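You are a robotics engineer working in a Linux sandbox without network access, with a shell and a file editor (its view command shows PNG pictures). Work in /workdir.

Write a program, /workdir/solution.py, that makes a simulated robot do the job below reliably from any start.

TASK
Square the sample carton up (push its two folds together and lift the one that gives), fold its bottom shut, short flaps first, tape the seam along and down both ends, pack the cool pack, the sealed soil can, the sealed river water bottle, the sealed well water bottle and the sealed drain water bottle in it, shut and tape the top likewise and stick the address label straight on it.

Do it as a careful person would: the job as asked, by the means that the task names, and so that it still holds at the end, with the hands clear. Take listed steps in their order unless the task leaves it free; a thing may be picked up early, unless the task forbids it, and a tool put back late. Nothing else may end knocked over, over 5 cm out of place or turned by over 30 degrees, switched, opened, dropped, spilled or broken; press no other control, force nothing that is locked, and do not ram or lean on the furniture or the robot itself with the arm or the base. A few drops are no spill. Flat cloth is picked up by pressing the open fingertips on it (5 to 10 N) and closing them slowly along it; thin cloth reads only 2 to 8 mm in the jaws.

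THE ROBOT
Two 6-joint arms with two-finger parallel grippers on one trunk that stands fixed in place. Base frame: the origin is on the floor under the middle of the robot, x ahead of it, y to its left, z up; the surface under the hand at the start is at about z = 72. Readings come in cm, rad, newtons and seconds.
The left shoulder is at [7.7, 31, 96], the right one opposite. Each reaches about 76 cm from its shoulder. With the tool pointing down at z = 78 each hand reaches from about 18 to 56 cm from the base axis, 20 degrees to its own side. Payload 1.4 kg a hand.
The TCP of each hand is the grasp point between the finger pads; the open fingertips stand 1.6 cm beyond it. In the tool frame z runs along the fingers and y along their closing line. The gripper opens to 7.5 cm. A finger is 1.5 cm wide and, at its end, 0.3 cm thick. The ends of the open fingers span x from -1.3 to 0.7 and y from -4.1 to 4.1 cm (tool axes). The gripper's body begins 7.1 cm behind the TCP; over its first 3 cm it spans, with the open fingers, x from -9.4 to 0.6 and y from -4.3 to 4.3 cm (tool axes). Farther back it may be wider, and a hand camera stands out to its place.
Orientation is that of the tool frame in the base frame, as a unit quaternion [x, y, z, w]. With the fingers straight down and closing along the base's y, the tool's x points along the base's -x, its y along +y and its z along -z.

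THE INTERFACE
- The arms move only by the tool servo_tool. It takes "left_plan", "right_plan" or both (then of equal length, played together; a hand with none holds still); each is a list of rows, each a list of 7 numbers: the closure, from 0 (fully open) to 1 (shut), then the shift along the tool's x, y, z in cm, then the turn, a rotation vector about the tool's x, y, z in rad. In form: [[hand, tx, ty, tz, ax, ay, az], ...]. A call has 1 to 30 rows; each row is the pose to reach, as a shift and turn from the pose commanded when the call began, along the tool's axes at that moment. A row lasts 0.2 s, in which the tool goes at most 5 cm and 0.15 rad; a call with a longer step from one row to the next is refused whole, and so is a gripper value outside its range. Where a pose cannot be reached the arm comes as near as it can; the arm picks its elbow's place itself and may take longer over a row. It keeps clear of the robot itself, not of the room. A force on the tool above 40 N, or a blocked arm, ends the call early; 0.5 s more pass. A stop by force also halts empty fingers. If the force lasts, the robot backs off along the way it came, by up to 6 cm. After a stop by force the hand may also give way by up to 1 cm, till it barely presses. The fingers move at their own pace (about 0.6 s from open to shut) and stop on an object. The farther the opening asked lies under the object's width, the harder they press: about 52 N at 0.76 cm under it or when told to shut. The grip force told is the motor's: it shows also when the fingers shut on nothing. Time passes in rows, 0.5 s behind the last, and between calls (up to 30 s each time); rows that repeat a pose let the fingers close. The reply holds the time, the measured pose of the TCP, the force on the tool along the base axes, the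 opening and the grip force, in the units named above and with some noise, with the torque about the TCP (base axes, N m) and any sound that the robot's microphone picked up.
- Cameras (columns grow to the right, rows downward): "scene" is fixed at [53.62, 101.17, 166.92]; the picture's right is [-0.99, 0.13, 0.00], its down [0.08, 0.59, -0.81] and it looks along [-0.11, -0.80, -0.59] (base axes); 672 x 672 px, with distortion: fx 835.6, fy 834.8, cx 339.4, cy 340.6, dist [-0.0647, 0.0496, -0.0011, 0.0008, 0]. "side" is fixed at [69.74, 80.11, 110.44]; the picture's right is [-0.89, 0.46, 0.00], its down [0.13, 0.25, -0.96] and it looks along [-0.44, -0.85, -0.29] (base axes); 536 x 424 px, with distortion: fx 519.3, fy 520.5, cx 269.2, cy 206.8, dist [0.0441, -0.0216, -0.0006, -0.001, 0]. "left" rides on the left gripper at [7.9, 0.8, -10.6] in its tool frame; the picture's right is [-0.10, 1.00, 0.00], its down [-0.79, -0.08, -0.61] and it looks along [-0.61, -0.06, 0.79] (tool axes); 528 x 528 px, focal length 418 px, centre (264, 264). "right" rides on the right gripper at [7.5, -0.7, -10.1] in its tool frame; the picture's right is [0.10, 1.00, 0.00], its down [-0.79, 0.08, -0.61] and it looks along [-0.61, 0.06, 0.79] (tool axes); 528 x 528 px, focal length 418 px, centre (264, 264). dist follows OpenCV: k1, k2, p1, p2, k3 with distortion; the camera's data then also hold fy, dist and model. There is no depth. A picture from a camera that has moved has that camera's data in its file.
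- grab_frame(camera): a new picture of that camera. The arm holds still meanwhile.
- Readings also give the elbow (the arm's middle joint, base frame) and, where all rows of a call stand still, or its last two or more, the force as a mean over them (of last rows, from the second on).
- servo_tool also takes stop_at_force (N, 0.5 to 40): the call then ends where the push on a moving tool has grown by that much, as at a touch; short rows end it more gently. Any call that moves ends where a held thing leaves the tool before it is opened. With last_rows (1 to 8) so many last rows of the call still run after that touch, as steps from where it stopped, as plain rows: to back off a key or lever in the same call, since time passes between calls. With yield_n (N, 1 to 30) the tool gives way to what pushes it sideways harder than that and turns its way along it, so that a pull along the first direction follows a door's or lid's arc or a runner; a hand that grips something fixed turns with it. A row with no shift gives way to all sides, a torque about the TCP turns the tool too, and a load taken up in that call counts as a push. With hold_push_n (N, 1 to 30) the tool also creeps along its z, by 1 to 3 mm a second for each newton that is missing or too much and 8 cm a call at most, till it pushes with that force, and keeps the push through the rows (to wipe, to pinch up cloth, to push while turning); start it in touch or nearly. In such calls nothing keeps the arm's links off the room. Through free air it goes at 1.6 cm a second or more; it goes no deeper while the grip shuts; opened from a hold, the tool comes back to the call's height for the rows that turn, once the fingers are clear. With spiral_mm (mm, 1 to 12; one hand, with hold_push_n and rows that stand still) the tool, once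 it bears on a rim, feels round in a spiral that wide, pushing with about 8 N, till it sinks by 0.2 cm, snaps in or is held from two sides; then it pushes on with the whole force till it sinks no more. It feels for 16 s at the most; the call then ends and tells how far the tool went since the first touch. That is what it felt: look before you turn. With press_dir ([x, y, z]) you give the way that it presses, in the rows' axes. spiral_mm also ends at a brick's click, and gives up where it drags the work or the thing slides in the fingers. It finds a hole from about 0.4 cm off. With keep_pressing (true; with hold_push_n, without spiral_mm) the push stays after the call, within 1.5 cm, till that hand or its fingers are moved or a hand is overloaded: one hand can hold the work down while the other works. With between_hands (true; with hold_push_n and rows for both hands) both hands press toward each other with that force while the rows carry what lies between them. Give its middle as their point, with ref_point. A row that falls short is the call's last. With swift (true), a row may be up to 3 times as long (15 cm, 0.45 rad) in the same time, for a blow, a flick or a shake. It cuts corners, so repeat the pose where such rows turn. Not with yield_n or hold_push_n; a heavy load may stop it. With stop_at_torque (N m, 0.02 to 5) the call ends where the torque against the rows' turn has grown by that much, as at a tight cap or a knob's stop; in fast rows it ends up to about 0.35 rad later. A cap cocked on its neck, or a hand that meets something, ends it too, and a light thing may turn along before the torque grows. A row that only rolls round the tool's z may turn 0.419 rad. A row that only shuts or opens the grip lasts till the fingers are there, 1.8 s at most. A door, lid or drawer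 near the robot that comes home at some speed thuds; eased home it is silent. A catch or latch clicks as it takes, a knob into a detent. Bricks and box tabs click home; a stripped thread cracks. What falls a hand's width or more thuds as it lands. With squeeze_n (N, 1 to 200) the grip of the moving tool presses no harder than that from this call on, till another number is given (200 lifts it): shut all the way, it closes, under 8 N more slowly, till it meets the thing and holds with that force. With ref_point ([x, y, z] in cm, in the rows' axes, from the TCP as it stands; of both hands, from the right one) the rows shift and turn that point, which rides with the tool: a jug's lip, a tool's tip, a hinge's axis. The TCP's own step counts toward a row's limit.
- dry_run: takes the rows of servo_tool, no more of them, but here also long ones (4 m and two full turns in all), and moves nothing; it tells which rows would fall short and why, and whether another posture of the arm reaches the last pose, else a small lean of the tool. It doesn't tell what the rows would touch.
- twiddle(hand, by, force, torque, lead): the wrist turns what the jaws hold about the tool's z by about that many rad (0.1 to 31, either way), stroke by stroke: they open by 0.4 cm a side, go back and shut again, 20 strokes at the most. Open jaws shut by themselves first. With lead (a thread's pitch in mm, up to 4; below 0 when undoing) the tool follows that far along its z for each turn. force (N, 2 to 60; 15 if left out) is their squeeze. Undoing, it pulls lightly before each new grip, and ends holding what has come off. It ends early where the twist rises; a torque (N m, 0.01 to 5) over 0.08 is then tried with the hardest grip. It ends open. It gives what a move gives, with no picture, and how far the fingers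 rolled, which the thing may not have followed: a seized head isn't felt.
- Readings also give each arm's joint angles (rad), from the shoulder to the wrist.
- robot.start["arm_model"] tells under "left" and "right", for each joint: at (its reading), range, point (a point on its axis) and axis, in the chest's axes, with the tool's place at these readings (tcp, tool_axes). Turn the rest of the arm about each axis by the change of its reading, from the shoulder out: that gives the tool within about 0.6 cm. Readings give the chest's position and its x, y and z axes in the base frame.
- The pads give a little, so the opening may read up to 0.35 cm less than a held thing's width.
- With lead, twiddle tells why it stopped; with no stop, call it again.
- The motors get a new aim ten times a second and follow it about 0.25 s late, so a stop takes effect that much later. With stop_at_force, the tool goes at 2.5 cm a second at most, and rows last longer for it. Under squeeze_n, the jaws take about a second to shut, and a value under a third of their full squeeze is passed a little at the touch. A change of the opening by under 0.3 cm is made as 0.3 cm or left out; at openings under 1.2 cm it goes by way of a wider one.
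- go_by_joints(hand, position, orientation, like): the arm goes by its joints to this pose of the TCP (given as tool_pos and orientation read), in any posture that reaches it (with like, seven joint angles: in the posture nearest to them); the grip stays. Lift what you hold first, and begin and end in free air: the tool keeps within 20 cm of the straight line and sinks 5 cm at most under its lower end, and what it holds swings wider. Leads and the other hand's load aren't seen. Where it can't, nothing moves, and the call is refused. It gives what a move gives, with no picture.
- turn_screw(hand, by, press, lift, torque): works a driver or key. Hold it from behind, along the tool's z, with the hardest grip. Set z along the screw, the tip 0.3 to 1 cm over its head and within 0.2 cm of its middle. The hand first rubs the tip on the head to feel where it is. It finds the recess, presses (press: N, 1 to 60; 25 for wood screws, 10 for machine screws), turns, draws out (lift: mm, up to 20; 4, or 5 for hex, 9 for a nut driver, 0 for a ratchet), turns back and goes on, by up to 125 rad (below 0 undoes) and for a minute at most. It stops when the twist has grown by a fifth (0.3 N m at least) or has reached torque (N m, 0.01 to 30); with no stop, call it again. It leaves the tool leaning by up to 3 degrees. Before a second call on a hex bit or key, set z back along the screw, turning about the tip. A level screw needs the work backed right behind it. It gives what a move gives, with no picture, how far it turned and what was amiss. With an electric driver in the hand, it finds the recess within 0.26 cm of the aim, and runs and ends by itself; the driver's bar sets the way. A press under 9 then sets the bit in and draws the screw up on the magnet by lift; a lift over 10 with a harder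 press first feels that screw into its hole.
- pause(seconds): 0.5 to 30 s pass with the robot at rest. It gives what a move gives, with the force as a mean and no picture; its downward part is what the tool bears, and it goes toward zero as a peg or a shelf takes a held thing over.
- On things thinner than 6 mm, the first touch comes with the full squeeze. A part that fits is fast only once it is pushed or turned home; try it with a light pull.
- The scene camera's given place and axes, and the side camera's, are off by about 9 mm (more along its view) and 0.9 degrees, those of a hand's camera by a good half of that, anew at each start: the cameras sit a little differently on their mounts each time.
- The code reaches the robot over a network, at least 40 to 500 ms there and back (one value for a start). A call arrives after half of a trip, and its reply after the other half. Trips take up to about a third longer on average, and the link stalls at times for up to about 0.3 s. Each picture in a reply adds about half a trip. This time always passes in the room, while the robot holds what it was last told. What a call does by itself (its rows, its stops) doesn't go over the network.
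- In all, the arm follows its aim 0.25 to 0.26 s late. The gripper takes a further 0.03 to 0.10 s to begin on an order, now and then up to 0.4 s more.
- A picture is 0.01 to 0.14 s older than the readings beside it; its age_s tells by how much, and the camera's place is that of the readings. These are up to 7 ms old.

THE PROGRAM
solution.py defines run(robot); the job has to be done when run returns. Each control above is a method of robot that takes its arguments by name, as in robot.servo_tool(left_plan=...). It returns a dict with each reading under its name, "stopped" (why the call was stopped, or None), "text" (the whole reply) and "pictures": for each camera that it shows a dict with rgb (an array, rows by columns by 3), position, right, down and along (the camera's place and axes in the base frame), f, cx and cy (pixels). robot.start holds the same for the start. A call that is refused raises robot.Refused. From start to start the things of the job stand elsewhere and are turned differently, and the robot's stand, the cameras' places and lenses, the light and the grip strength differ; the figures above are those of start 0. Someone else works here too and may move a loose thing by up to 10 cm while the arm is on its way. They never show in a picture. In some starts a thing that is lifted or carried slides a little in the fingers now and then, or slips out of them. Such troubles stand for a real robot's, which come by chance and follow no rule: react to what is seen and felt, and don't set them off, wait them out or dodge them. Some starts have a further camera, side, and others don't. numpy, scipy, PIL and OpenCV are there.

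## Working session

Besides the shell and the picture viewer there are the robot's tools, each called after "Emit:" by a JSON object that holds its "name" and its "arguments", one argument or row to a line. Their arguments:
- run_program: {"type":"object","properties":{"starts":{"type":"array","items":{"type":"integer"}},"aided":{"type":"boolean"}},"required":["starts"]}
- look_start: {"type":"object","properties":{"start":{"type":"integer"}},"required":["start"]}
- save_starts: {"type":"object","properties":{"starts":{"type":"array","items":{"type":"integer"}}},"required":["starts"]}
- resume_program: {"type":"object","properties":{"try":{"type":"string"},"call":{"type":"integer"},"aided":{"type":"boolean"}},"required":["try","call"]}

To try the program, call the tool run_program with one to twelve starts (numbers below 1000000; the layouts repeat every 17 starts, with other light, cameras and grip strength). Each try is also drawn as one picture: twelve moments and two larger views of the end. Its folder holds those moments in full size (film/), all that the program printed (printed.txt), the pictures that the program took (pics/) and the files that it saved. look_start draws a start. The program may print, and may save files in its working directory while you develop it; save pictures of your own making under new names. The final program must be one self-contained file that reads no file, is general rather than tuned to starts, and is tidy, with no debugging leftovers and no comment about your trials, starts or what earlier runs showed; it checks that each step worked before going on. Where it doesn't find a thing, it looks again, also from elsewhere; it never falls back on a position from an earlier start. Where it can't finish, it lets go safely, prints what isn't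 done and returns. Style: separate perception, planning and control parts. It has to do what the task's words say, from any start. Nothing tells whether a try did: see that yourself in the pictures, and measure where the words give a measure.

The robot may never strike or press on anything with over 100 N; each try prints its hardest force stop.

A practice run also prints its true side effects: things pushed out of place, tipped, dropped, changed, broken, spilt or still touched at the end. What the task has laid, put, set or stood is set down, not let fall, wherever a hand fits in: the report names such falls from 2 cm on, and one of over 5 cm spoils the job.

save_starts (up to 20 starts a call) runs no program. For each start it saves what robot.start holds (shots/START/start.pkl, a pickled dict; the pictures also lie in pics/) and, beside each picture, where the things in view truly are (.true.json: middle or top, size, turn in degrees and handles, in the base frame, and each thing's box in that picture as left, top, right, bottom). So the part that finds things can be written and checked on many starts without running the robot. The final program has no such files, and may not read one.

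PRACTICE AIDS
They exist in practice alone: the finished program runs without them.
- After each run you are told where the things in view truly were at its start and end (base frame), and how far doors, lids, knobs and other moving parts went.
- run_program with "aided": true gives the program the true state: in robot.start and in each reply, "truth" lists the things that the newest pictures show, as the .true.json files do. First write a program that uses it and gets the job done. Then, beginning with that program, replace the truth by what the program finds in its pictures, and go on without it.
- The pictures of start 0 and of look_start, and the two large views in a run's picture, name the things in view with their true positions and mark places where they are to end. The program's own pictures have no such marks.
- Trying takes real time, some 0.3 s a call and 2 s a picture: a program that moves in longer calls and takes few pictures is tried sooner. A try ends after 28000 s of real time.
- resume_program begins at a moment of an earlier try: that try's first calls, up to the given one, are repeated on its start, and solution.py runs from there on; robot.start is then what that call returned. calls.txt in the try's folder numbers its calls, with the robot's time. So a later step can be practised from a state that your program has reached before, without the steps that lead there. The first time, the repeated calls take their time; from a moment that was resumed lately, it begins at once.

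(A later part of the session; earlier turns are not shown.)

```bash
cd /workdir; ls; ls runs | tail -20; wc -l src/*.py; cat dev/build
```

```text
dev
pics
runs
shots
solution.py
src
start0
tmp
141_start75
141_start76
141_start77
141_start78
141_start79
141_start80
141_start81
141_start83
142_start100
142_start101
142_start86
142_start88
142_start89
142_start91
142_start92
142_start94
142_start95
142_start96
142_start97
142_start99
   223 src/a_geometry.py
   143 src/b_robot.py
   276 src/b_things.py
   240 src/c_control.py
   487 src/d_perception.py
   183 src/e_planning.py
   387 src/f_motions.py
    99 src/g_gun.py
   232 src/g_layout.py
   145 src/h_items.py
   264 src/j_worker.py
   107 src/k_items.py
   162 src/l_erect.py
   168 src/m_fold.py
   216 src/n_tape.py
    85 src/o_turn.py
    83 src/p_label.py
   105 src/z_job.py
  3605 total
#!/bin/bash
# builds dev/sol.py from src; "build final" also writes solution.py
cat /workdir/src/[a-z]_*.py > /workdir/dev/sol.py
if [ "$1" = final ]; then cp /workdir/dev/sol.py /workdir/solution.py; else cp /workdir/dev/stub.py /workdir/solution.py; fi
python3 -m py_compile /workdir/dev/sol.py
python3 /workdir/dev/dups.py
```

```bash
cd /workdir; for s in 100 97 94; do echo == $s; grep -n "checkpoint\|Setback" runs/142_start$s/log.txt | cut -c1-170 | head -40; done; ls runs/142_start100 runs/142_start100/film; cat dev/summ | head -30
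```

```text
== 100
26:== checkpoint 43 1 find everything on the table  cpu=19 t=105
139:Setback while trying to make room: no way to move the cool pack
155:== checkpoint 202 2 make room  cpu=190 t=487
198:== checkpoint 242 3 square the carton up  cpu=3 t=576
214:== checkpoint 254 4 stand it up  cpu=2 t=604
295:== checkpoint 308 5 fold the short bottom flaps  cpu=3 t=722
335:== checkpoint 338 6 fold the long bottom flaps  cpu=2 t=800
418:== checkpoint 427 7 tape the bottom  cpu=4 t=1032
452:== checkpoint 458 8 turn the box over  cpu=3 t=1112
480:Setback while trying to pack the samples: the cool pack is not to be seen
503:Setback while trying to pack the samples: the cool pack is not to be seen
548:Setback while trying to pack the samples: the cool pack is not to be seen
655:Setback while trying to pack the samples: no way to move the cool pack
657:== checkpoint 729 8 pack the samples FAILED cpu=66 t=1649
667:== checkpoint 739 end t=1666
== 97
27:== checkpoint 44 1 find everything on the table  cpu=18 t=117
60:Setback while trying to make room: no way to move the cool pack
121:== checkpoint 157 2 make room  cpu=110 t=422
166:Setback while trying to square the carton up: stopped in row 15 (right hand): the force on the tool passed its limit at 40 N (the readings are from after the stop); t
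199:Setback while trying to square the carton up: the carton has closed again
221:== checkpoint 258 3 square the carton up  cpu=8 t=654
237:== checkpoint 271 4 stand it up  cpu=2 t=692
319:== checkpoint 326 5 fold the short bottom flaps  cpu=3 t=805
357:== checkpoint 356 6 fold the long bottom flaps  cpu=1 t=885
381:Setback while trying to tape the bottom: the tape gun cannot be taken
401:Setback while trying to tape the bottom: the tape gun cannot be taken
410:Setback while trying to tape the bottom: the tape gun cannot be taken
419:Setback while trying to tape the bottom: the tape gun cannot be taken
421:== checkpoint 437 6 tape the bottom FAILED cpu=34 t=1079
460:== checkpoint 486 end t=1193
== 94
27:== checkpoint 44 1 find everything on the table  cpu=19 t=112
43:== checkpoint 61 2 make room  cpu=89 t=195
83:== checkpoint 98 3 square the carton up  cpu=3 t=278
100:== checkpoint 112 4 stand it up  cpu=2 t=316
181:== checkpoint 167 5 fold the short bottom flaps  cpu=3 t=428
224:== checkpoint 198 6 fold the long bottom flaps  cpu=2 t=511
308:== checkpoint 289 7 tape the bottom  cpu=5 t=743
342:== checkpoint 319 8 turn the box over  cpu=3 t=821
487:== checkpoint 476 9 pack the samples  cpu=23 t=1202
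545:== checkpoint 515 10 fold the short top flaps  cpu=3 t=1284
586:== checkpoint 545 11 fold the long top flaps  cpu=2 t=1361
610:Setback while trying to tape the top: stopped in row 6 (right hand): the held thing left the tool; the commanded pose is now the measured one
638:Setback while trying to tape the top: the tape gun is not to be seen
657:Setback while trying to tape the top: the tape gun is not to be seen
676:Setback while trying to tape the top: the tape gun is not to be seen
678:== checkpoint 664 11 tape the top FAILED cpu=19 t=1609
697:== checkpoint 687 end t=1667
runs/142_start100:
calls.txt
ends7.png
film
film.png
free.pkl
log.txt
pics
printed.txt
sol_copy.py
solution.py
state
todo_copy.py

runs/142_start100/film:
00_0s.png
01_497s.png
02_943s.png
03_1210s.png
04_1275s.png
05_1347s.png
06_1457s.png
07_1494s.png
08_1536s.png
09_1580s.png
10_1630s.png
11_1666s.png
#!/bin/bash
# summary of runs: checkpoints, setbacks, aborts
for d in /workdir/runs/$1*; do echo "--- $(basename $d): $(grep '^== ' $d/log.txt | awk '{printf "%s@%s ", $4, $3}')"; grep -h "Setback\|Trying\|ABORT\|Error\|MOVED\|Not done\|labelled\|thud\|FAILED" $d/log.txt | cut -c1-${2:-150}; done
```

```bash
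cd /workdir; cat src/z_job.py src/k_items.py src/h_items.py
```

```text
class Job(Labeller):
    """The whole job. Each step goes by what was last seen, so that it can be begun again after a setback."""

    TRIES = 4

    def __init__(self, robot):
        super().__init__(robot)
        self.flat_place, self.steps_done = None, 0

    def steps(self):
        return [('find everything on the table', self.survey),
                ('make room', self.make_room),
                ('square the carton up', self.open_carton),
                ('stand it up', self.stand_up),
                ('fold the short bottom flaps', self.fold_shorts),
                ('fold the long bottom flaps', self.fold_longs),
                ('tape the bottom', self.seal),
                ('turn the box over', self.turn_over),
                ('pack the samples', self.fill_box),
                ('fold the short top flaps', self.fold_shorts),
                ('fold the long top flaps', self.fold_longs),
                ('tape the top', self.seal),
                ('take the label', self.take_label),
                ('stick the label on', self.stick_label),
                ('put the tape gun back', self.tidy_up)]

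    def make_room(self):
        """Lay the gun ready, choose where to work and clear that space."""
        self.stage_gun()
        self.flat_place, self.work, self.zone = plan_layout(self.world, self.arms)
        self.clear(self.zone)
        self.park(*HANDS)

    def fill_box(self):
        self.zone = NO_SPHERES
        self.pack()

    def tidy_up(self):
        """Return the gun; if the box stands on its place, that is slid aside first."""
        world = self.world
        if clearance(world.carton.place.world(FOOTPRINT), 0.0, world.gun.solids(world.gun_home)) < 0:
            self.work = plan_last_place(world, self.arms)
            self.centre_box()
            self.park(*HANDS)
        self.return_gun()

    def let_go(self):
        """Come out of whatever the hands were doing, put down what they hold, and park."""
        hands, world, carton = self.hands, self.world, self.world.carton
        with suppress(Setback):
            hands.relax(*HANDS)
        if self.holds_gun() and hands.gap(RIGHT) < 1:
            self.lose_gun()
        if carton is not world.flat:
            world.carton = carton.at(angles=[0] * 4)                # flaps may spring up
        try:
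            for hand in (RIGHT, LEFT):
                self.withdraw(hand)
            if self.holds_gun():
                self.park(LEFT)
                self.lay_gun()
            elif any(load.weight for load in hands.loads.values()):
                self.regain(self.carry)
            self.park(*HANDS)
        finally:
            world.carton = carton

    def take_step(self, name, step):
        """Returns whether the step has worked, at once or after setbacks."""
        for attempt in range(self.TRIES):
            try:
                if attempt:
                    self.let_go()
                if attempt and self.steps_done:
                    self.find_carton()
                if self.steps_done > 1:
                    self.check_things()
                    self.clear(self.zone)
                if self.steps_done > 7 and self.world.label_waiting and attempt < 2:
                    self.centre_box()
                step()
                return True
            except Setback as setback:
                print(f'Setback while trying to {name}: {setback}')
        return False

    def run(self):
        for name, step in self.steps()[self.steps_done:]:
            if not self.take_step(name, step):
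                break
            self.steps_done += 1
        with suppress(Setback):
            self.let_go()
            if self.world.gun_home and misplacement(self.world.gun.place, self.world.gun_home) > 0.9:
                self.return_gun()
        with suppress(Setback):
            self.let_go()
        left = [name for name, _ in self.steps()[self.steps_done:]]
        print('Not done: ' + '; '.join(left) if left else 'The carton is packed, taped and labelled.')


def run(robot):
    Job(robot).run()

class Packer(Worker):
    """Moving the items about."""

    carry = None                         # the one that was begun last

    def take_item(self, carry):
        """Pick an item up. Returns False if it no longer stands where the carry was planned for."""
        hands, item, hand, self.carry = self.hands, carry.item, carry.hand, carry
        self.park(OTHER[hand])
        self.travel(hand, carry.pick().raised(HOVER[0]).backed(HOVER[1]))
        place = sight(item, self.eyes.take(hand)) or self.confirm(item, hand)
        moved, item.place = place.distance(item.place), place
        if moved > 2:
            return False
        grip = carry.pick()
        hands.descend(hand, grip.raised(HOVER[0] / 2).backed(HOVER[1] / 2), grip)
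        if item.grip_height > 3:
            hands.settle(hand, within=0.4)
        hands.grip(hand, 0)
        if not -0.7 < hands.gap(hand) - item.width < 1.1:
            raise Setback(f'the {item.name} is not in the fingers')
        hands.loads[hand] = item_load(item, grip)
        hands.move(1.5, **{hand: grip.raised(9).opened(0)})
        return True

    def set_item(self, carry, in_box):
        hands, item, hand, end = self.hands, carry.item, carry.hand, carry.setting().opened(0)
        inward = (self.world.carton.place.origin - carry.foot) * [0.14, 0.14, 0]
        way = [end.raised(19).shifted(inward), end.raised(10).shifted(inward), end.raised(5)] if in_box else [end.raised(9)]
        self.travel(hand, way[0], without=(item,))
        hands.move(**{hand: way + [end.raised(1.2)]})
        hands.settle(hand)
        if hands.gap(hand) < item.width - 0.8:
            raise Setback(f'the {item.name} has slipped out')
        if hands.lag(hand)[2] > 1.2 and not in_box:
            raise Setback(f'something is under the {item.name}')
        hands.move(CREEP, **{hand: end.raised(0 if in_box else -0.4)})
        hands.loads[hand] = Load()
        item.place = Place(*carry.foot[:2], carry.set_head + carry.pick_yaw - carry.pick_head)
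        item.place.origin[2] = carry.foot[2]
        gap = item.width + (1.2 if in_box else GRIP_SLACK)
        hands.move(**{hand: end})
        hands.grip(hand, gap)
        away = way[::-1] if in_box else [end.raised(HOVER[0]).backed(HOVER[1])]
        hands.move(2.5, **{hand: [target.opened(gap) for target in away]})

    def regain(self, carry):
        """After a setback: put the item back if it is still held, and find it again."""
        hands, item, hand = self.hands, carry.item, carry.hand
        if hands.loads[hand].weight and hands.gap(hand) > item.width - 0.8:
            self.withdraw(hand)
            self.travel(hand, carry.pick().opened(0).raised(9), without=(item,))
            hands.move(**{hand: carry.pick().opened(0).raised(1.2)})
            hands.move(CREEP, **{hand: carry.pick().opened(0)})
        if hands.loads[hand].weight:
            hands.loads[hand] = Load()
            item.place = Place(*hands.pose(hand).pos[:2], item.place.yaw)
        hands.grip(hand, item.width + GRIP_SLACK)
        hands.move(**{hand: hands.targets[hand].raised(max(0, TABLE_Z + 12 - hands.targets[hand].pos[2]))})
        if not self.world.in_box(item):
            self.find(item)

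    def bring(self, item, goal_for, zone=NO_SPHERES, pinned=()):
        """Bring an item to a goal, by way of another spot if need be; items in the way are moved first."""
        world = self.world
        for _ in range(8):
            if world.in_box(item):
                return
            self.check_things()
            goal = goal_for(item)
            carry = plan_bringing(world, self.arms, item, goal, pinned)
            if carry is None:
                break
            blockers = carry.blockers(world, self.arms)
            if blockers and len(pinned) < 2:
                self.put_aside(blockers[0], np.vstack([zone, carry.sweep(self.arms)]), (*pinned, item))
                continue
            try:
                if self.take_item(carry):
                    self.set_item(carry, goal.in_box and carry.final)
                    if carry.final:
                        return
            except Setback as setback:
                print(f'Trying again: {setback}')
                self.regain(carry)
        raise Setback(f'no way to move the {item.name}')

    def put_aside(self, item, zone, pinned=()):
        box = Box(self.work, 90).upright().solids()
        self.bring(item, lambda _: table_goal(self.world, self.arms, item, zone, item.place.origin, box), zone, pinned)

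    def clear(self, zone):
        """Move all items out of the spheres that the work needs."""
        for _ in range(8):
            for item in in_the_way(self.world, zone)[:1]:
                self.put_aside(item, zone)

    def pack(self):
        world = self.world
        while world.items:
            item = world.items[0]
            self.bring(item, lambda _: box_goal(world, self.arms, item))
            world.packed.append(world.items.pop(0))
        self.park(*HANDS)
        self.find_box(1, 6)



# ---- carrying the items

DIPS = np.array([90, 100, 110, 80, 72, 64, 56, 48, 40, 31, 22])
HEADS = np.arange(0, 360, 20)
GRIP_SLACK = 1.8                         # how much wider than an item the fingers open
EXTRA_CARRY = 0.6                        # the room (cm) that one more carry is worth
HOVER = 4, 5                             # how far the hand waits over an item, and back along the fingers
UPRIGHT = np.eye(3)
# In the box: u, v, height, and a lean toward the robot that keeps the wrist off the far flap.
SLOTS = {'cool pack': (0, 0.8, 0.2, 8), 'soil can': (0, 0.4, 2.5, 3)}
BOTTLE_SLOTS = {False: [(-9.2, 0, 0, 0), (9.2, 0, 0, 0), (0, -5.5, 0, 0)],                      # standing
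                True: [(-5.5, 4.9, 1.8, 20), (5.5, 4.9, 1.8, 19), (-5.5, -4.1, 1.8, -12)]}       # lying


def at_item(item, foot, head, dip, lean=UPRIGHT):
    """The open hand at an item, over this point of its foot."""
    return Target.tip(foot + (item.grip_height + PAD[2]) * lean[:, 2], lean @ aim(head, dip), item.width + GRIP_SLACK, PAD)


def item_load(item, grip):
    points = item.place.world(grid((-item.reach, 0, item.reach), (0,), np.linspace(0.3, 0.8, 2) * item.height))
    return Load(item.weight, in_hand(grip, points.mean(0)), as_spheres(in_hand(grip, points), item.width / 2))


def rate_grips(arms, hand, item, feet, heads, solids, work=(), able=True, lean=UPRIGHT, shift=0.0):
    """The room for a hand at an item and over it, for each foot point, heading and dip."""
    heads = np.asarray(heads, float)
    rot = lean @ aim(heads[:, None], DIPS)
    pos = np.asarray(feet)[:, None, None] + (item.grip_height + PAD[2]) * lean[:, 2] - rot @ PAD
    pos += shift * heading(heads)[:, None]
    rot, room = np.broadcast_to(rot, pos.shape + (3,)), np.where(able, 2.5, -9.0) + 0 * pos[..., 0]
    other = arms[OTHER[hand]].spheres(PARKED, FULL_GAP)[::4], RADII[::4] + 4
    for lift, back in ((0, 0), (4, 0), (8, 0), (19, 0)) if work else ((0, 0), HOVER, (9, 0)):
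        able = room > -1
        poses = pos[able] + lift * Z - back * rot[able][..., 2], rot[able], item.width + (1.2 if work else GRIP_SLACK)
        room[able] = np.minimum(room[able], ease(arms[hand], *poses, solids, other=other, work=work))
        if work:
            room[able] = np.minimum(room[able], 1 + room_at_work(*poses, work))
    return room - np.abs(DIPS - 90) / 150


class Goal:
    """Where an item may be set down: foot points, headings, and each hand's room for them at each dip."""

    def __init__(self, feet, heads, rooms, in_box=False, lean=UPRIGHT):
        self.feet, self.heads, self.rooms, self.in_box, self.lean = feet, heads, rooms, in_box, lean


def table_goal(world, arms, item, zone, near, solids=()):
    """Spots on the table that are clear of a zone, the better the nearer to a point."""
    feet = grid(np.arange(18, 74, 2), np.arange(-50, 60, 2), [TABLE_Z])
    feet, radius = feet[world.table.inset(feet) > 3], item.width / 2 + 0.4
    points = feet[:, None, None] + heading(HEADS)[:, None] * np.unique([-item.reach, 0, item.reach])[:, None]
    solids, low = [*world.solids(item), *solids], zone[zone[:, 2] - zone[:, 3] < TABLE_Z + item.height + 1.8]
    free = (world.table.inset(points).min(-1) > radius + 1) & (clearance(points + Z, radius, solids) > 1.8)
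    for index in np.flatnonzero(free.any(1)) if len(low) else ():
        free[index] &= separation(points[index, ..., :2], np.full(points.shape[2], radius), low[:, :2], low[:, 3]) > 2
    order = [index for index in norm(feet - near).argsort() if free[index].any()]
    order = order[:120:2] + order[120::6]
    stretch = np.min([norm((feet[order] - arm.base)[:, :2]) for arm in arms.values()], 0)
    detour = (norm(feet[order] - near) / 60 + np.maximum(0, stretch - 52) / 8)[:, None, None]
    rooms = {hand: np.min([rate_grips(arms, hand, item, feet[order], HEADS, solids, able=free[order, :, None], shift=shift)
                           for shift in {0, -item.reach}], 0) - detour for hand in HANDS}
    return Goal(feet[order], HEADS, rooms)


def box_goal(world, arms, item):
    """An item's slot in the box."""
    u, v, height, lean = SLOTS.get(item.name) or BOTTLE_SLOTS[item.lying][
        sum(other.lying == item.lying for other in world.packed if other in world.bottles)]
    box = world.carton
    feet, heads = [box.place.at(u, v, BOARD * 2 + height)], box.place.yaw + np.arange(0, 360, 180 if item.period else 15)
    work, lean = box.panels() + [solid for other in world.packed for solid in other.solids()], turn(box.place.u, lean)
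    rooms = {hand: rate_grips(arms, hand, item, feet, heads, world.solids(item, box), work, DIPS > 70, lean) for hand in HANDS}
    return Goal(feet, heads, rooms, True, lean)


class Carry:
    """How a hand takes an item and sets it down: at the same dip, so that the item stays upright."""

    def __init__(self, item, hand, dip, shift, pick_head, foot, set_head, lean):
        self.item, self.hand, self.dip, self.shift = item, hand, dip, shift
        self.pick_head, self.pick_yaw, self.foot, self.set_head, self.lean = pick_head, item.place.yaw, foot, set_head, lean
        self.merit, self.final = 0.0, True

    def pick(self):
        item = self.item
        head = self.pick_head + (wrap(item.place.yaw - self.pick_yaw, item.period) if item.period else 0)
        return at_item(item, item.place.origin + self.shift * heading(head), head, self.dip)

    def setting(self):
        return at_item(self.item, self.foot + self.shift * heading(self.set_head), self.set_head, self.dip, self.lean)

    def sweep(self, arms):
        """The spheres of the arm while it takes the item."""
        pick, arm = self.pick(), arms[self.hand]
        centres = arm.spheres(arm.solve(pick.pos + np.outer((0, 4), Z), pick.rot)[0], pick.gap).reshape(-1, 3)
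        return np.c_[centres, np.resize(RADII, len(centres))]

    def blockers(self, world, arms):
        return [other for other in world.items
                if other is not self.item and room_for(self.sweep(arms), other.solids()) < 0.6]


def plan_carry(world, arms, item, goal, pinned):
    """The best single carry to a goal. Other items may have to give way first, but not the pinned ones."""
    best, fixed = None, world.solids(item, *(other for other in world.items if other not in pinned))
    takes = grid((0,), HEADS) if not item.period else grid(
        (0,) if goal.in_box else (0, -item.reach), item.place.yaw + np.array([0, 180]))
    for hand in HANDS if len(goal.feet) else ():
        sets = goal.rooms[hand].reshape(-1, len(DIPS))
        for shift, head in takes:
            at = [item.place.origin + shift * heading(head)], [head]
            bare, amid = (rate_grips(arms, hand, item, *at, solids)[0, 0] for solids in (fixed, world.solids(item)))
            for dip in np.flatnonzero(np.minimum(bare, sets.max(0)) > -0.8):
                foot, turn_to = np.unravel_index(sets[:, dip].argmax(), goal.rooms[hand].shape[:2])
                carry = Carry(item, hand, DIPS[dip], shift, head, goal.feet[foot], goal.heads[turn_to], goal.lean)
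                count = len(carry.blockers(world, arms))
                rooms = np.array([(bare if count else amid)[dip], sets[:, dip].max()])
                carry.merit = 0.8 * rooms.min() + 0.1 * rooms.sum() + shift / 12 - 1.3 * EXTRA_CARRY * count
                if not best or carry.merit > best.merit:
                    best = carry
    return best


def plan_bringing(world, arms, item, goal, pinned=()):
    """The next carry that brings an item to a goal: at once, or to a spot where it can be taken better."""
    if not any(np.any(rooms > -0.8) for rooms in goal.rooms.values()):
        return None
    direct, ends = plan_carry(world, arms, item, goal, pinned), {hand: goal.rooms[hand].max((0, 1)) for hand in HANDS}
    if direct and direct.merit > np.max(list(ends.values())) - EXTRA_CARRY:
        return direct
    spots = table_goal(world, arms, item, NO_SPHERES, (item.place.origin + world.carton.place.at(-20, -15)) / 2)
    onward = np.max([np.minimum(spots.rooms[hand], ends[hand]) for hand in HANDS], (0, 3), initial=-9)
    onward = np.maximum(onward, np.minimum(spots.rooms[LEFT][..., 0], 0))
    onward = np.maximum(onward, np.roll(onward, len(HEADS) // 2, 1)) if item.period else onward.max(1, keepdims=True)
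    spots.rooms = {hand: np.minimum(rooms, onward[..., None]) + 0.1 * (rooms - 2) for hand, rooms in spots.rooms.items()}
    relay = plan_carry(world, arms, item, spots, pinned)
    if not relay or (direct and direct.merit > relay.merit - EXTRA_CARRY):
        return direct
    relay.final = False
    return relay
```

```bash
cd /workdir; sed -n 26,156p runs/142_start100/log.txt | cut -c1-220
```

```text
== checkpoint 43 1 find everything on the table  cpu=19 t=105
#45 look_at:2516 R 43,-57,101 e-0.0,0.1,0.0 a0 g7.5 
   find tape gun [ 48.7 -56.7  11.5] err [-0.5  0.9  1.5] [0.95, 0.6]
#47 grasp_gun:3136 R 37,-61,79 e-0.1,0.1,0.1 a0 g4.4 
#50 descend:807 R 37,-61,74 e-0.1,0.0,0.3 a0 g4.4 
#51 descend:809 R 37,-61,73 e-0.2,0.1,0.3 a0 g4.4 
#52 grasp_gun:3140 R 37,-61,73 e-0.2,0.1,0.3 a0 g2.2 
#53 shift_gun:3155 R 36,-64,73 e-0.1,0.2,0.4 a0 g2.2 
#54 shift_gun:3156 R 36,-64,73 e0.1,-0.0,0.4 a0 g2.2 
#55 release_gun:3147 R 36,-64,73 e0.1,0.0,0.4 a0 g4.4 
#56 release_gun:3148 R 36,-64,80 e-0.5,-0.1,-0.8 a1 g4.4 
#58 look_at:2516 R 44,-60,99 e-0.0,-0.1,-0.2 a1 g7.5 
   find tape gun [ 47.9 -57.9  20.4] err [-0.2  1.1  2.4] [0.93, 0.65]
carry cool pack left 90 0.0 246 [34. 10. 72.] 220 2.5 True
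#61 park:2461 R 37,-51,111 e-0.2,0.0,-0.2 a0 g7.5 
#62 take_item:2690 L 37,11,85 e0.1,-0.0,0.0 a0 g7.0 
#63 take_item:2690 L 32,7,82 e0.1,0.0,0.1 a0 g7.0 
#65 descend:807 L 32,7,74 e0.1,-0.1,0.4 a1 g7.0 
#66 descend:808 L 32,7,74 e0.1,-0.1,0.4 a0 g7.0 
#67 descend:809 L 32,7,73 e0.1,-0.1,1.7 a0 g7.0 
#68 take_item:2699 L 32,7,73 e-0.2,0.2,-0.4 a1 g0.0 
Trying again: the cool pack is not in the fingers
#69 regain:2738 L 32,7,73 e-0.2,0.1,-0.5 a1 g7.0 
#70 regain:2739 L 32,7,82 e-0.1,0.2,-0.7 a1 g7.0 
#72 look_at:2516 L 31,7,88 e-0.2,0.2,-0.2 a0 g7.5 
#74 look_at:2516 R 33,-12,99 e0.0,-0.1,-0.1 a0 g7.5 
#76 look_at:2516 L 24,5,91 e-0.2,0.1,-0.1 a0 g7.5 
#78 look_at:2516 R 36,-1,86 e0.1,0.3,0.2 a0 g7.5 
   find cool pack [30.1 14.1 23.4] err [-3.   1.5  2.4] [0.61, 0.41]
carry drain water bottle left 90 0.0 0 [30. 26. 72.] 0 2.4 True
#82 park:2461 R 37,-51,111 e0.0,0.0,-0.3 a0 g7.5 
#83 take_item:2690 L 32,23,87 e0.1,-0.0,0.3 a1 g4.8 
#85 descend:807 L 32,23,79 e-0.1,-0.1,-0.0 a1 g4.8 
#86 descend:809 L 32,23,78 e-0.1,0.0,-0.1 a1 g4.8 
#87 take_item:2699 L 32,23,78 e-0.1,-0.0,-0.1 a1 g3.2 
#88 take_item:2703 L 32,23,87 e-0.2,0.0,0.1 a1 g3.2 
#89 set_item:2710 L 30,26,87 e-0.1,-0.1,-0.2 a1 g3.2 
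#90 set_item:2711 L 30,26,79 e-0.1,-0.0,-0.1 a0 g3.2 
#91 set_item:2717 L 30,26,77 e-0.1,-0.0,0.4 a0 g3.2 
#92 set_item:2722 L 30,26,78 e-0.1,-0.0,0.1 a0 g3.2 
#93 set_item:2723 L 30,26,78 e-0.1,-0.0,0.1 a0 g4.8 
#94 set_item:2725 L 30,26,87 e-0.4,-0.0,-0.2 a1 g4.8 
carry cool pack left 110 -3.1999999999999997 23 [30. 14. 72.] 260 2.0 True
#96 take_item:2690 L 28,13,82 e0.1,-0.2,-0.1 a0 g7.0 
#100 descend:807 L 27,12,74 e-0.1,0.0,0.0 a0 g7.0 
#101 descend:809 L 27,12,73 e-0.2,0.0,0.0 a0 g7.0 
#102 take_item:2699 L 27,12,73 e-0.2,-0.0,0.0 a0 g2.3 
Trying again: the cool pack is not in the fingers
#103 regain:2738 L 27,12,73 e-0.2,-0.0,0.0 a0 g7.0 
#104 regain:2739 L 27,12,83 e-0.3,-0.1,-0.1 a0 g7.0 
#106 look_at:2516 L 30,13,87 e-0.2,0.1,-0.3 a1 g7.5 
#108 look_at:2516 R 31,1,88 e-0.0,0.1,-0.1 a1 g7.5 
   find cool pack [31.2 15.7 21.6] err [-1.5  2.1  0.6] [0.65, 0.42]
carry river water bottle left 90 0.0 0 [46. 16. 72.] 0 2.5 True
#112 park:2461 R 37,-51,111 e-0.1,-0.2,0.1 a0 g7.5 
#113 take_item:2690 L 44,15,87 e-0.0,0.1,0.0 a0 g4.8 
#115 descend:807 L 44,15,79 e-0.1,0.2,0.2 a0 g4.8 
#116 descend:809 L 44,15,78 e0.1,0.1,0.1 a0 g4.8 
#117 take_item:2699 L 44,15,78 e0.0,0.0,0.1 a0 g2.9 
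#118 take_item:2703 L 44,15,87 e-0.1,0.2,-0.4 a1 g2.9 
#119 set_item:2710 L 46,16,87 e0.0,0.2,0.2 a0 g2.9 
#120 set_item:2711 L 46,16,79 e0.1,0.2,0.0 a0 g2.9 
#121 set_item:2717 L 46,16,77 e0.1,0.2,0.4 a1 g2.9 
#122 set_item:2722 L 46,16,78 e-0.0,0.3,0.1 a0 g2.9 
#123 set_item:2723 L 46,16,78 e0.0,0.3,0.1 a0 g4.8 
#124 set_item:2725 L 46,16,87 e-0.2,0.4,-0.6 a1 g4.8 
carry cool pack left 90 0.0 22 [32. 16. 72.] 260 1.6 True
#126 take_item:2690 L 31,16,82 e-0.2,-0.0,-0.1 a1 g7.0 
#130 descend:807 L 32,15,74 e-0.2,0.0,-0.2 a0 g7.0 
#131 descend:809 L 32,15,73 e-0.1,0.0,-0.1 a0 g7.0 
#132 take_item:2699 L 32,15,73 e-0.2,0.1,-0.1 a0 g2.4 
Trying again: the cool pack is not in the fingers
#133 regain:2738 L 32,15,73 e-0.3,0.1,-0.2 a0 g7.0 
#134 regain:2739 L 32,15,82 e-0.1,-0.0,-0.1 a1 g7.0 
#136 look_at:2516 L 31,15,88 e-0.1,0.0,-0.2 a0 g7.5 
#138 look_at:2516 R 36,3,88 e-0.2,-0.0,-0.4 a1 g7.5 
   find cool pack [29.2 16.1 20.8] err [-3.1  1.6  0.8] [0.66, 0.54]
carry drain water bottle left 90 0.0 0 [30. 28. 72.] 0 2.5 True
#142 park:2461 R 37,-51,111 e-0.1,0.1,0.1 a1 g7.5 
#143 take_item:2690 L 30,26,87 e-0.1,0.1,-0.3 a0 g4.8 
#145 descend:807 L 30,26,79 e-0.1,0.2,-0.2 a0 g4.8 
#146 descend:809 L 30,26,78 e-0.1,0.2,-0.1 a0 g4.8 
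#147 take_item:2699 L 30,26,78 e-0.1,0.2,-0.1 a0 g3.2 
#148 take_item:2703 L 30,26,87 e-0.2,0.3,-0.2 a1 g3.2 
#149 set_item:2710 L 30,28,87 e0.0,0.3,-0.0 a0 g3.2 
#150 set_item:2711 L 30,28,79 e-0.1,0.2,-0.1 a1 g3.2 
#151 set_item:2717 L 30,28,77 e-0.2,0.3,0.4 a0 g3.2 
#152 set_item:2722 L 30,28,78 e-0.2,0.3,0.0 a0 g3.2 
#153 set_item:2723 L 30,28,78 e-0.2,0.3,0.1 a0 g4.8 
#154 set_item:2725 L 30,28,87 e-0.3,0.2,-0.1 a1 g4.8 
carry cool pack left 90 0.0 21 [30. 16. 72.] 260 2.5 True
#156 take_item:2690 L 29,16,82 e-0.2,0.0,-0.1 a0 g7.0 
#160 descend:807 L 29,15,74 e-0.0,-0.0,0.1 a0 g7.0 
#161 descend:809 L 29,15,73 e-0.2,0.0,0.1 a0 g7.0 
#162 take_item:2699 L 29,15,73 e-0.2,-0.0,0.0 a0 g2.3 
Trying again: the cool pack is not in the fingers
#163 regain:2738 L 29,15,73 e-0.2,0.0,-0.0 a0 g7.0 
#164 regain:2739 L 29,15,82 e-0.2,0.2,-0.2 a1 g7.0 
#166 look_at:2516 L 28,16,89 e-0.2,0.2,-0.2 a0 g7.5 
#168 look_at:2516 R 31,3,89 e-0.1,0.3,-0.2 a0 g7.5 
   find cool pack [29.1 16.6 20.8] err [-2.9  1.3  0.8] [0.66, 0.38]
carry cool pack left 90 0.0 21 [30. 16. 72.] 260 2.0 True
#171 park:2461 R 37,-51,111 e0.1,-0.2,0.3 a0 g7.5 
#172 take_item:2690 L 29,17,82 e-0.1,0.2,-0.1 a0 g7.0 
#176 descend:807 L 29,16,74 e-0.1,-0.0,-0.0 a1 g7.0 
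#177 descend:809 L 29,16,73 e-0.2,0.0,-0.1 a1 g7.0 
#178 take_item:2699 L 29,16,73 e-0.2,0.0,-0.1 a1 g2.3 
Trying again: the cool pack is not in the fingers
#179 regain:2738 L 29,16,73 e-0.2,0.1,-0.1 a1 g7.0 
#180 regain:2739 L 29,16,82 e-0.1,-0.0,0.0 a1 g7.0 
#182 look_at:2516 L 28,16,86 e-0.2,-0.1,-0.2 a0 g7.5 
#184 look_at:2516 R 33,7,85 e-0.0,0.1,-0.0 a0 g7.5 
   find cool pack [28.7 17.6 19.2] err [-3.   1.4  0.2] [0.65, 0.39]
Setback while trying to make room: no way to move the cool pack
#187 let_go:3553 L 28,16,86 e-0.2,-0.1,-0.2 a0 g7.5 | R 33,7,85 e-0.0,0.1,-0.1 a0 g7.5 
#188 withdraw:2477 R 33,7,85 e-0.0,0.1,-0.1 a0 g7.5 
#189 withdraw:2477 L 28,16,86 e-0.1,-0.2,-0.2 a0 g7.5 
#190 park:2461 L 37,51,111 e-0.4,0.1,-0.3 a0 g7.5 
#191 park:2461 R 37,-51,111 e-0.1,0.1,0.2 a0 g7.5 
#193 look_at:2516 R 32,-41,95 e-0.1,0.2,-0.0 a0 g7.5 
   box  [ 36.6 -15.1 -63.7  -1.    0.1   0.6   1.7  -1.2] err [-1.9  1.   3.3 -3.   0.1  0.6  1.7 -1.2] (np.float64(0.7505882352941177), 2)
#196 look_at:2516 R 39,-26,102 e-0.1,0.1,-0.3 a1 g7.5 
#197 look_at:2516 R 39,-26,102 e-0.1,0.1,-0.2 a1 g7.5 
   find carton [ 36.9 -15.7 -65.4] err [-1.6  0.4  1.6] [0.88, 0.94]
#200 look_at:2516 R 40,-58,100 e-0.4,0.0,0.0 a0 g7.5 
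   find tape gun [ 47.8 -57.9  20.2] err [-0.3  1.1  2.2] [0.85, 0.59]
#202 park:2461 R 37,-51,111 e-0.1,-0.0,-0.1 a0 g7.5 
F [  40.  -26. -105.] W [ 42. -18. -60.] gun [ 47.8 -57.9  20.2] [ 48.7 -56.7  11.5]
   off leafl[-0.9  1.1  1.1] addre[-1.9  0.7  1.2] carto[-1.6  0.4  1.6] cool [-3.   1.4  0.2] soil [-2.2  0.5  0. ] river[-2.   0.4  0. ] well [-1.5  0.8  0. ] drain[-2.2  0.2  0. ]
== checkpoint 202 2 make room  cpu=190 t=487
#204 approach:2470 L 33,-8,78 e-0.1,-0.1,0.2 a1 g0.0 
```

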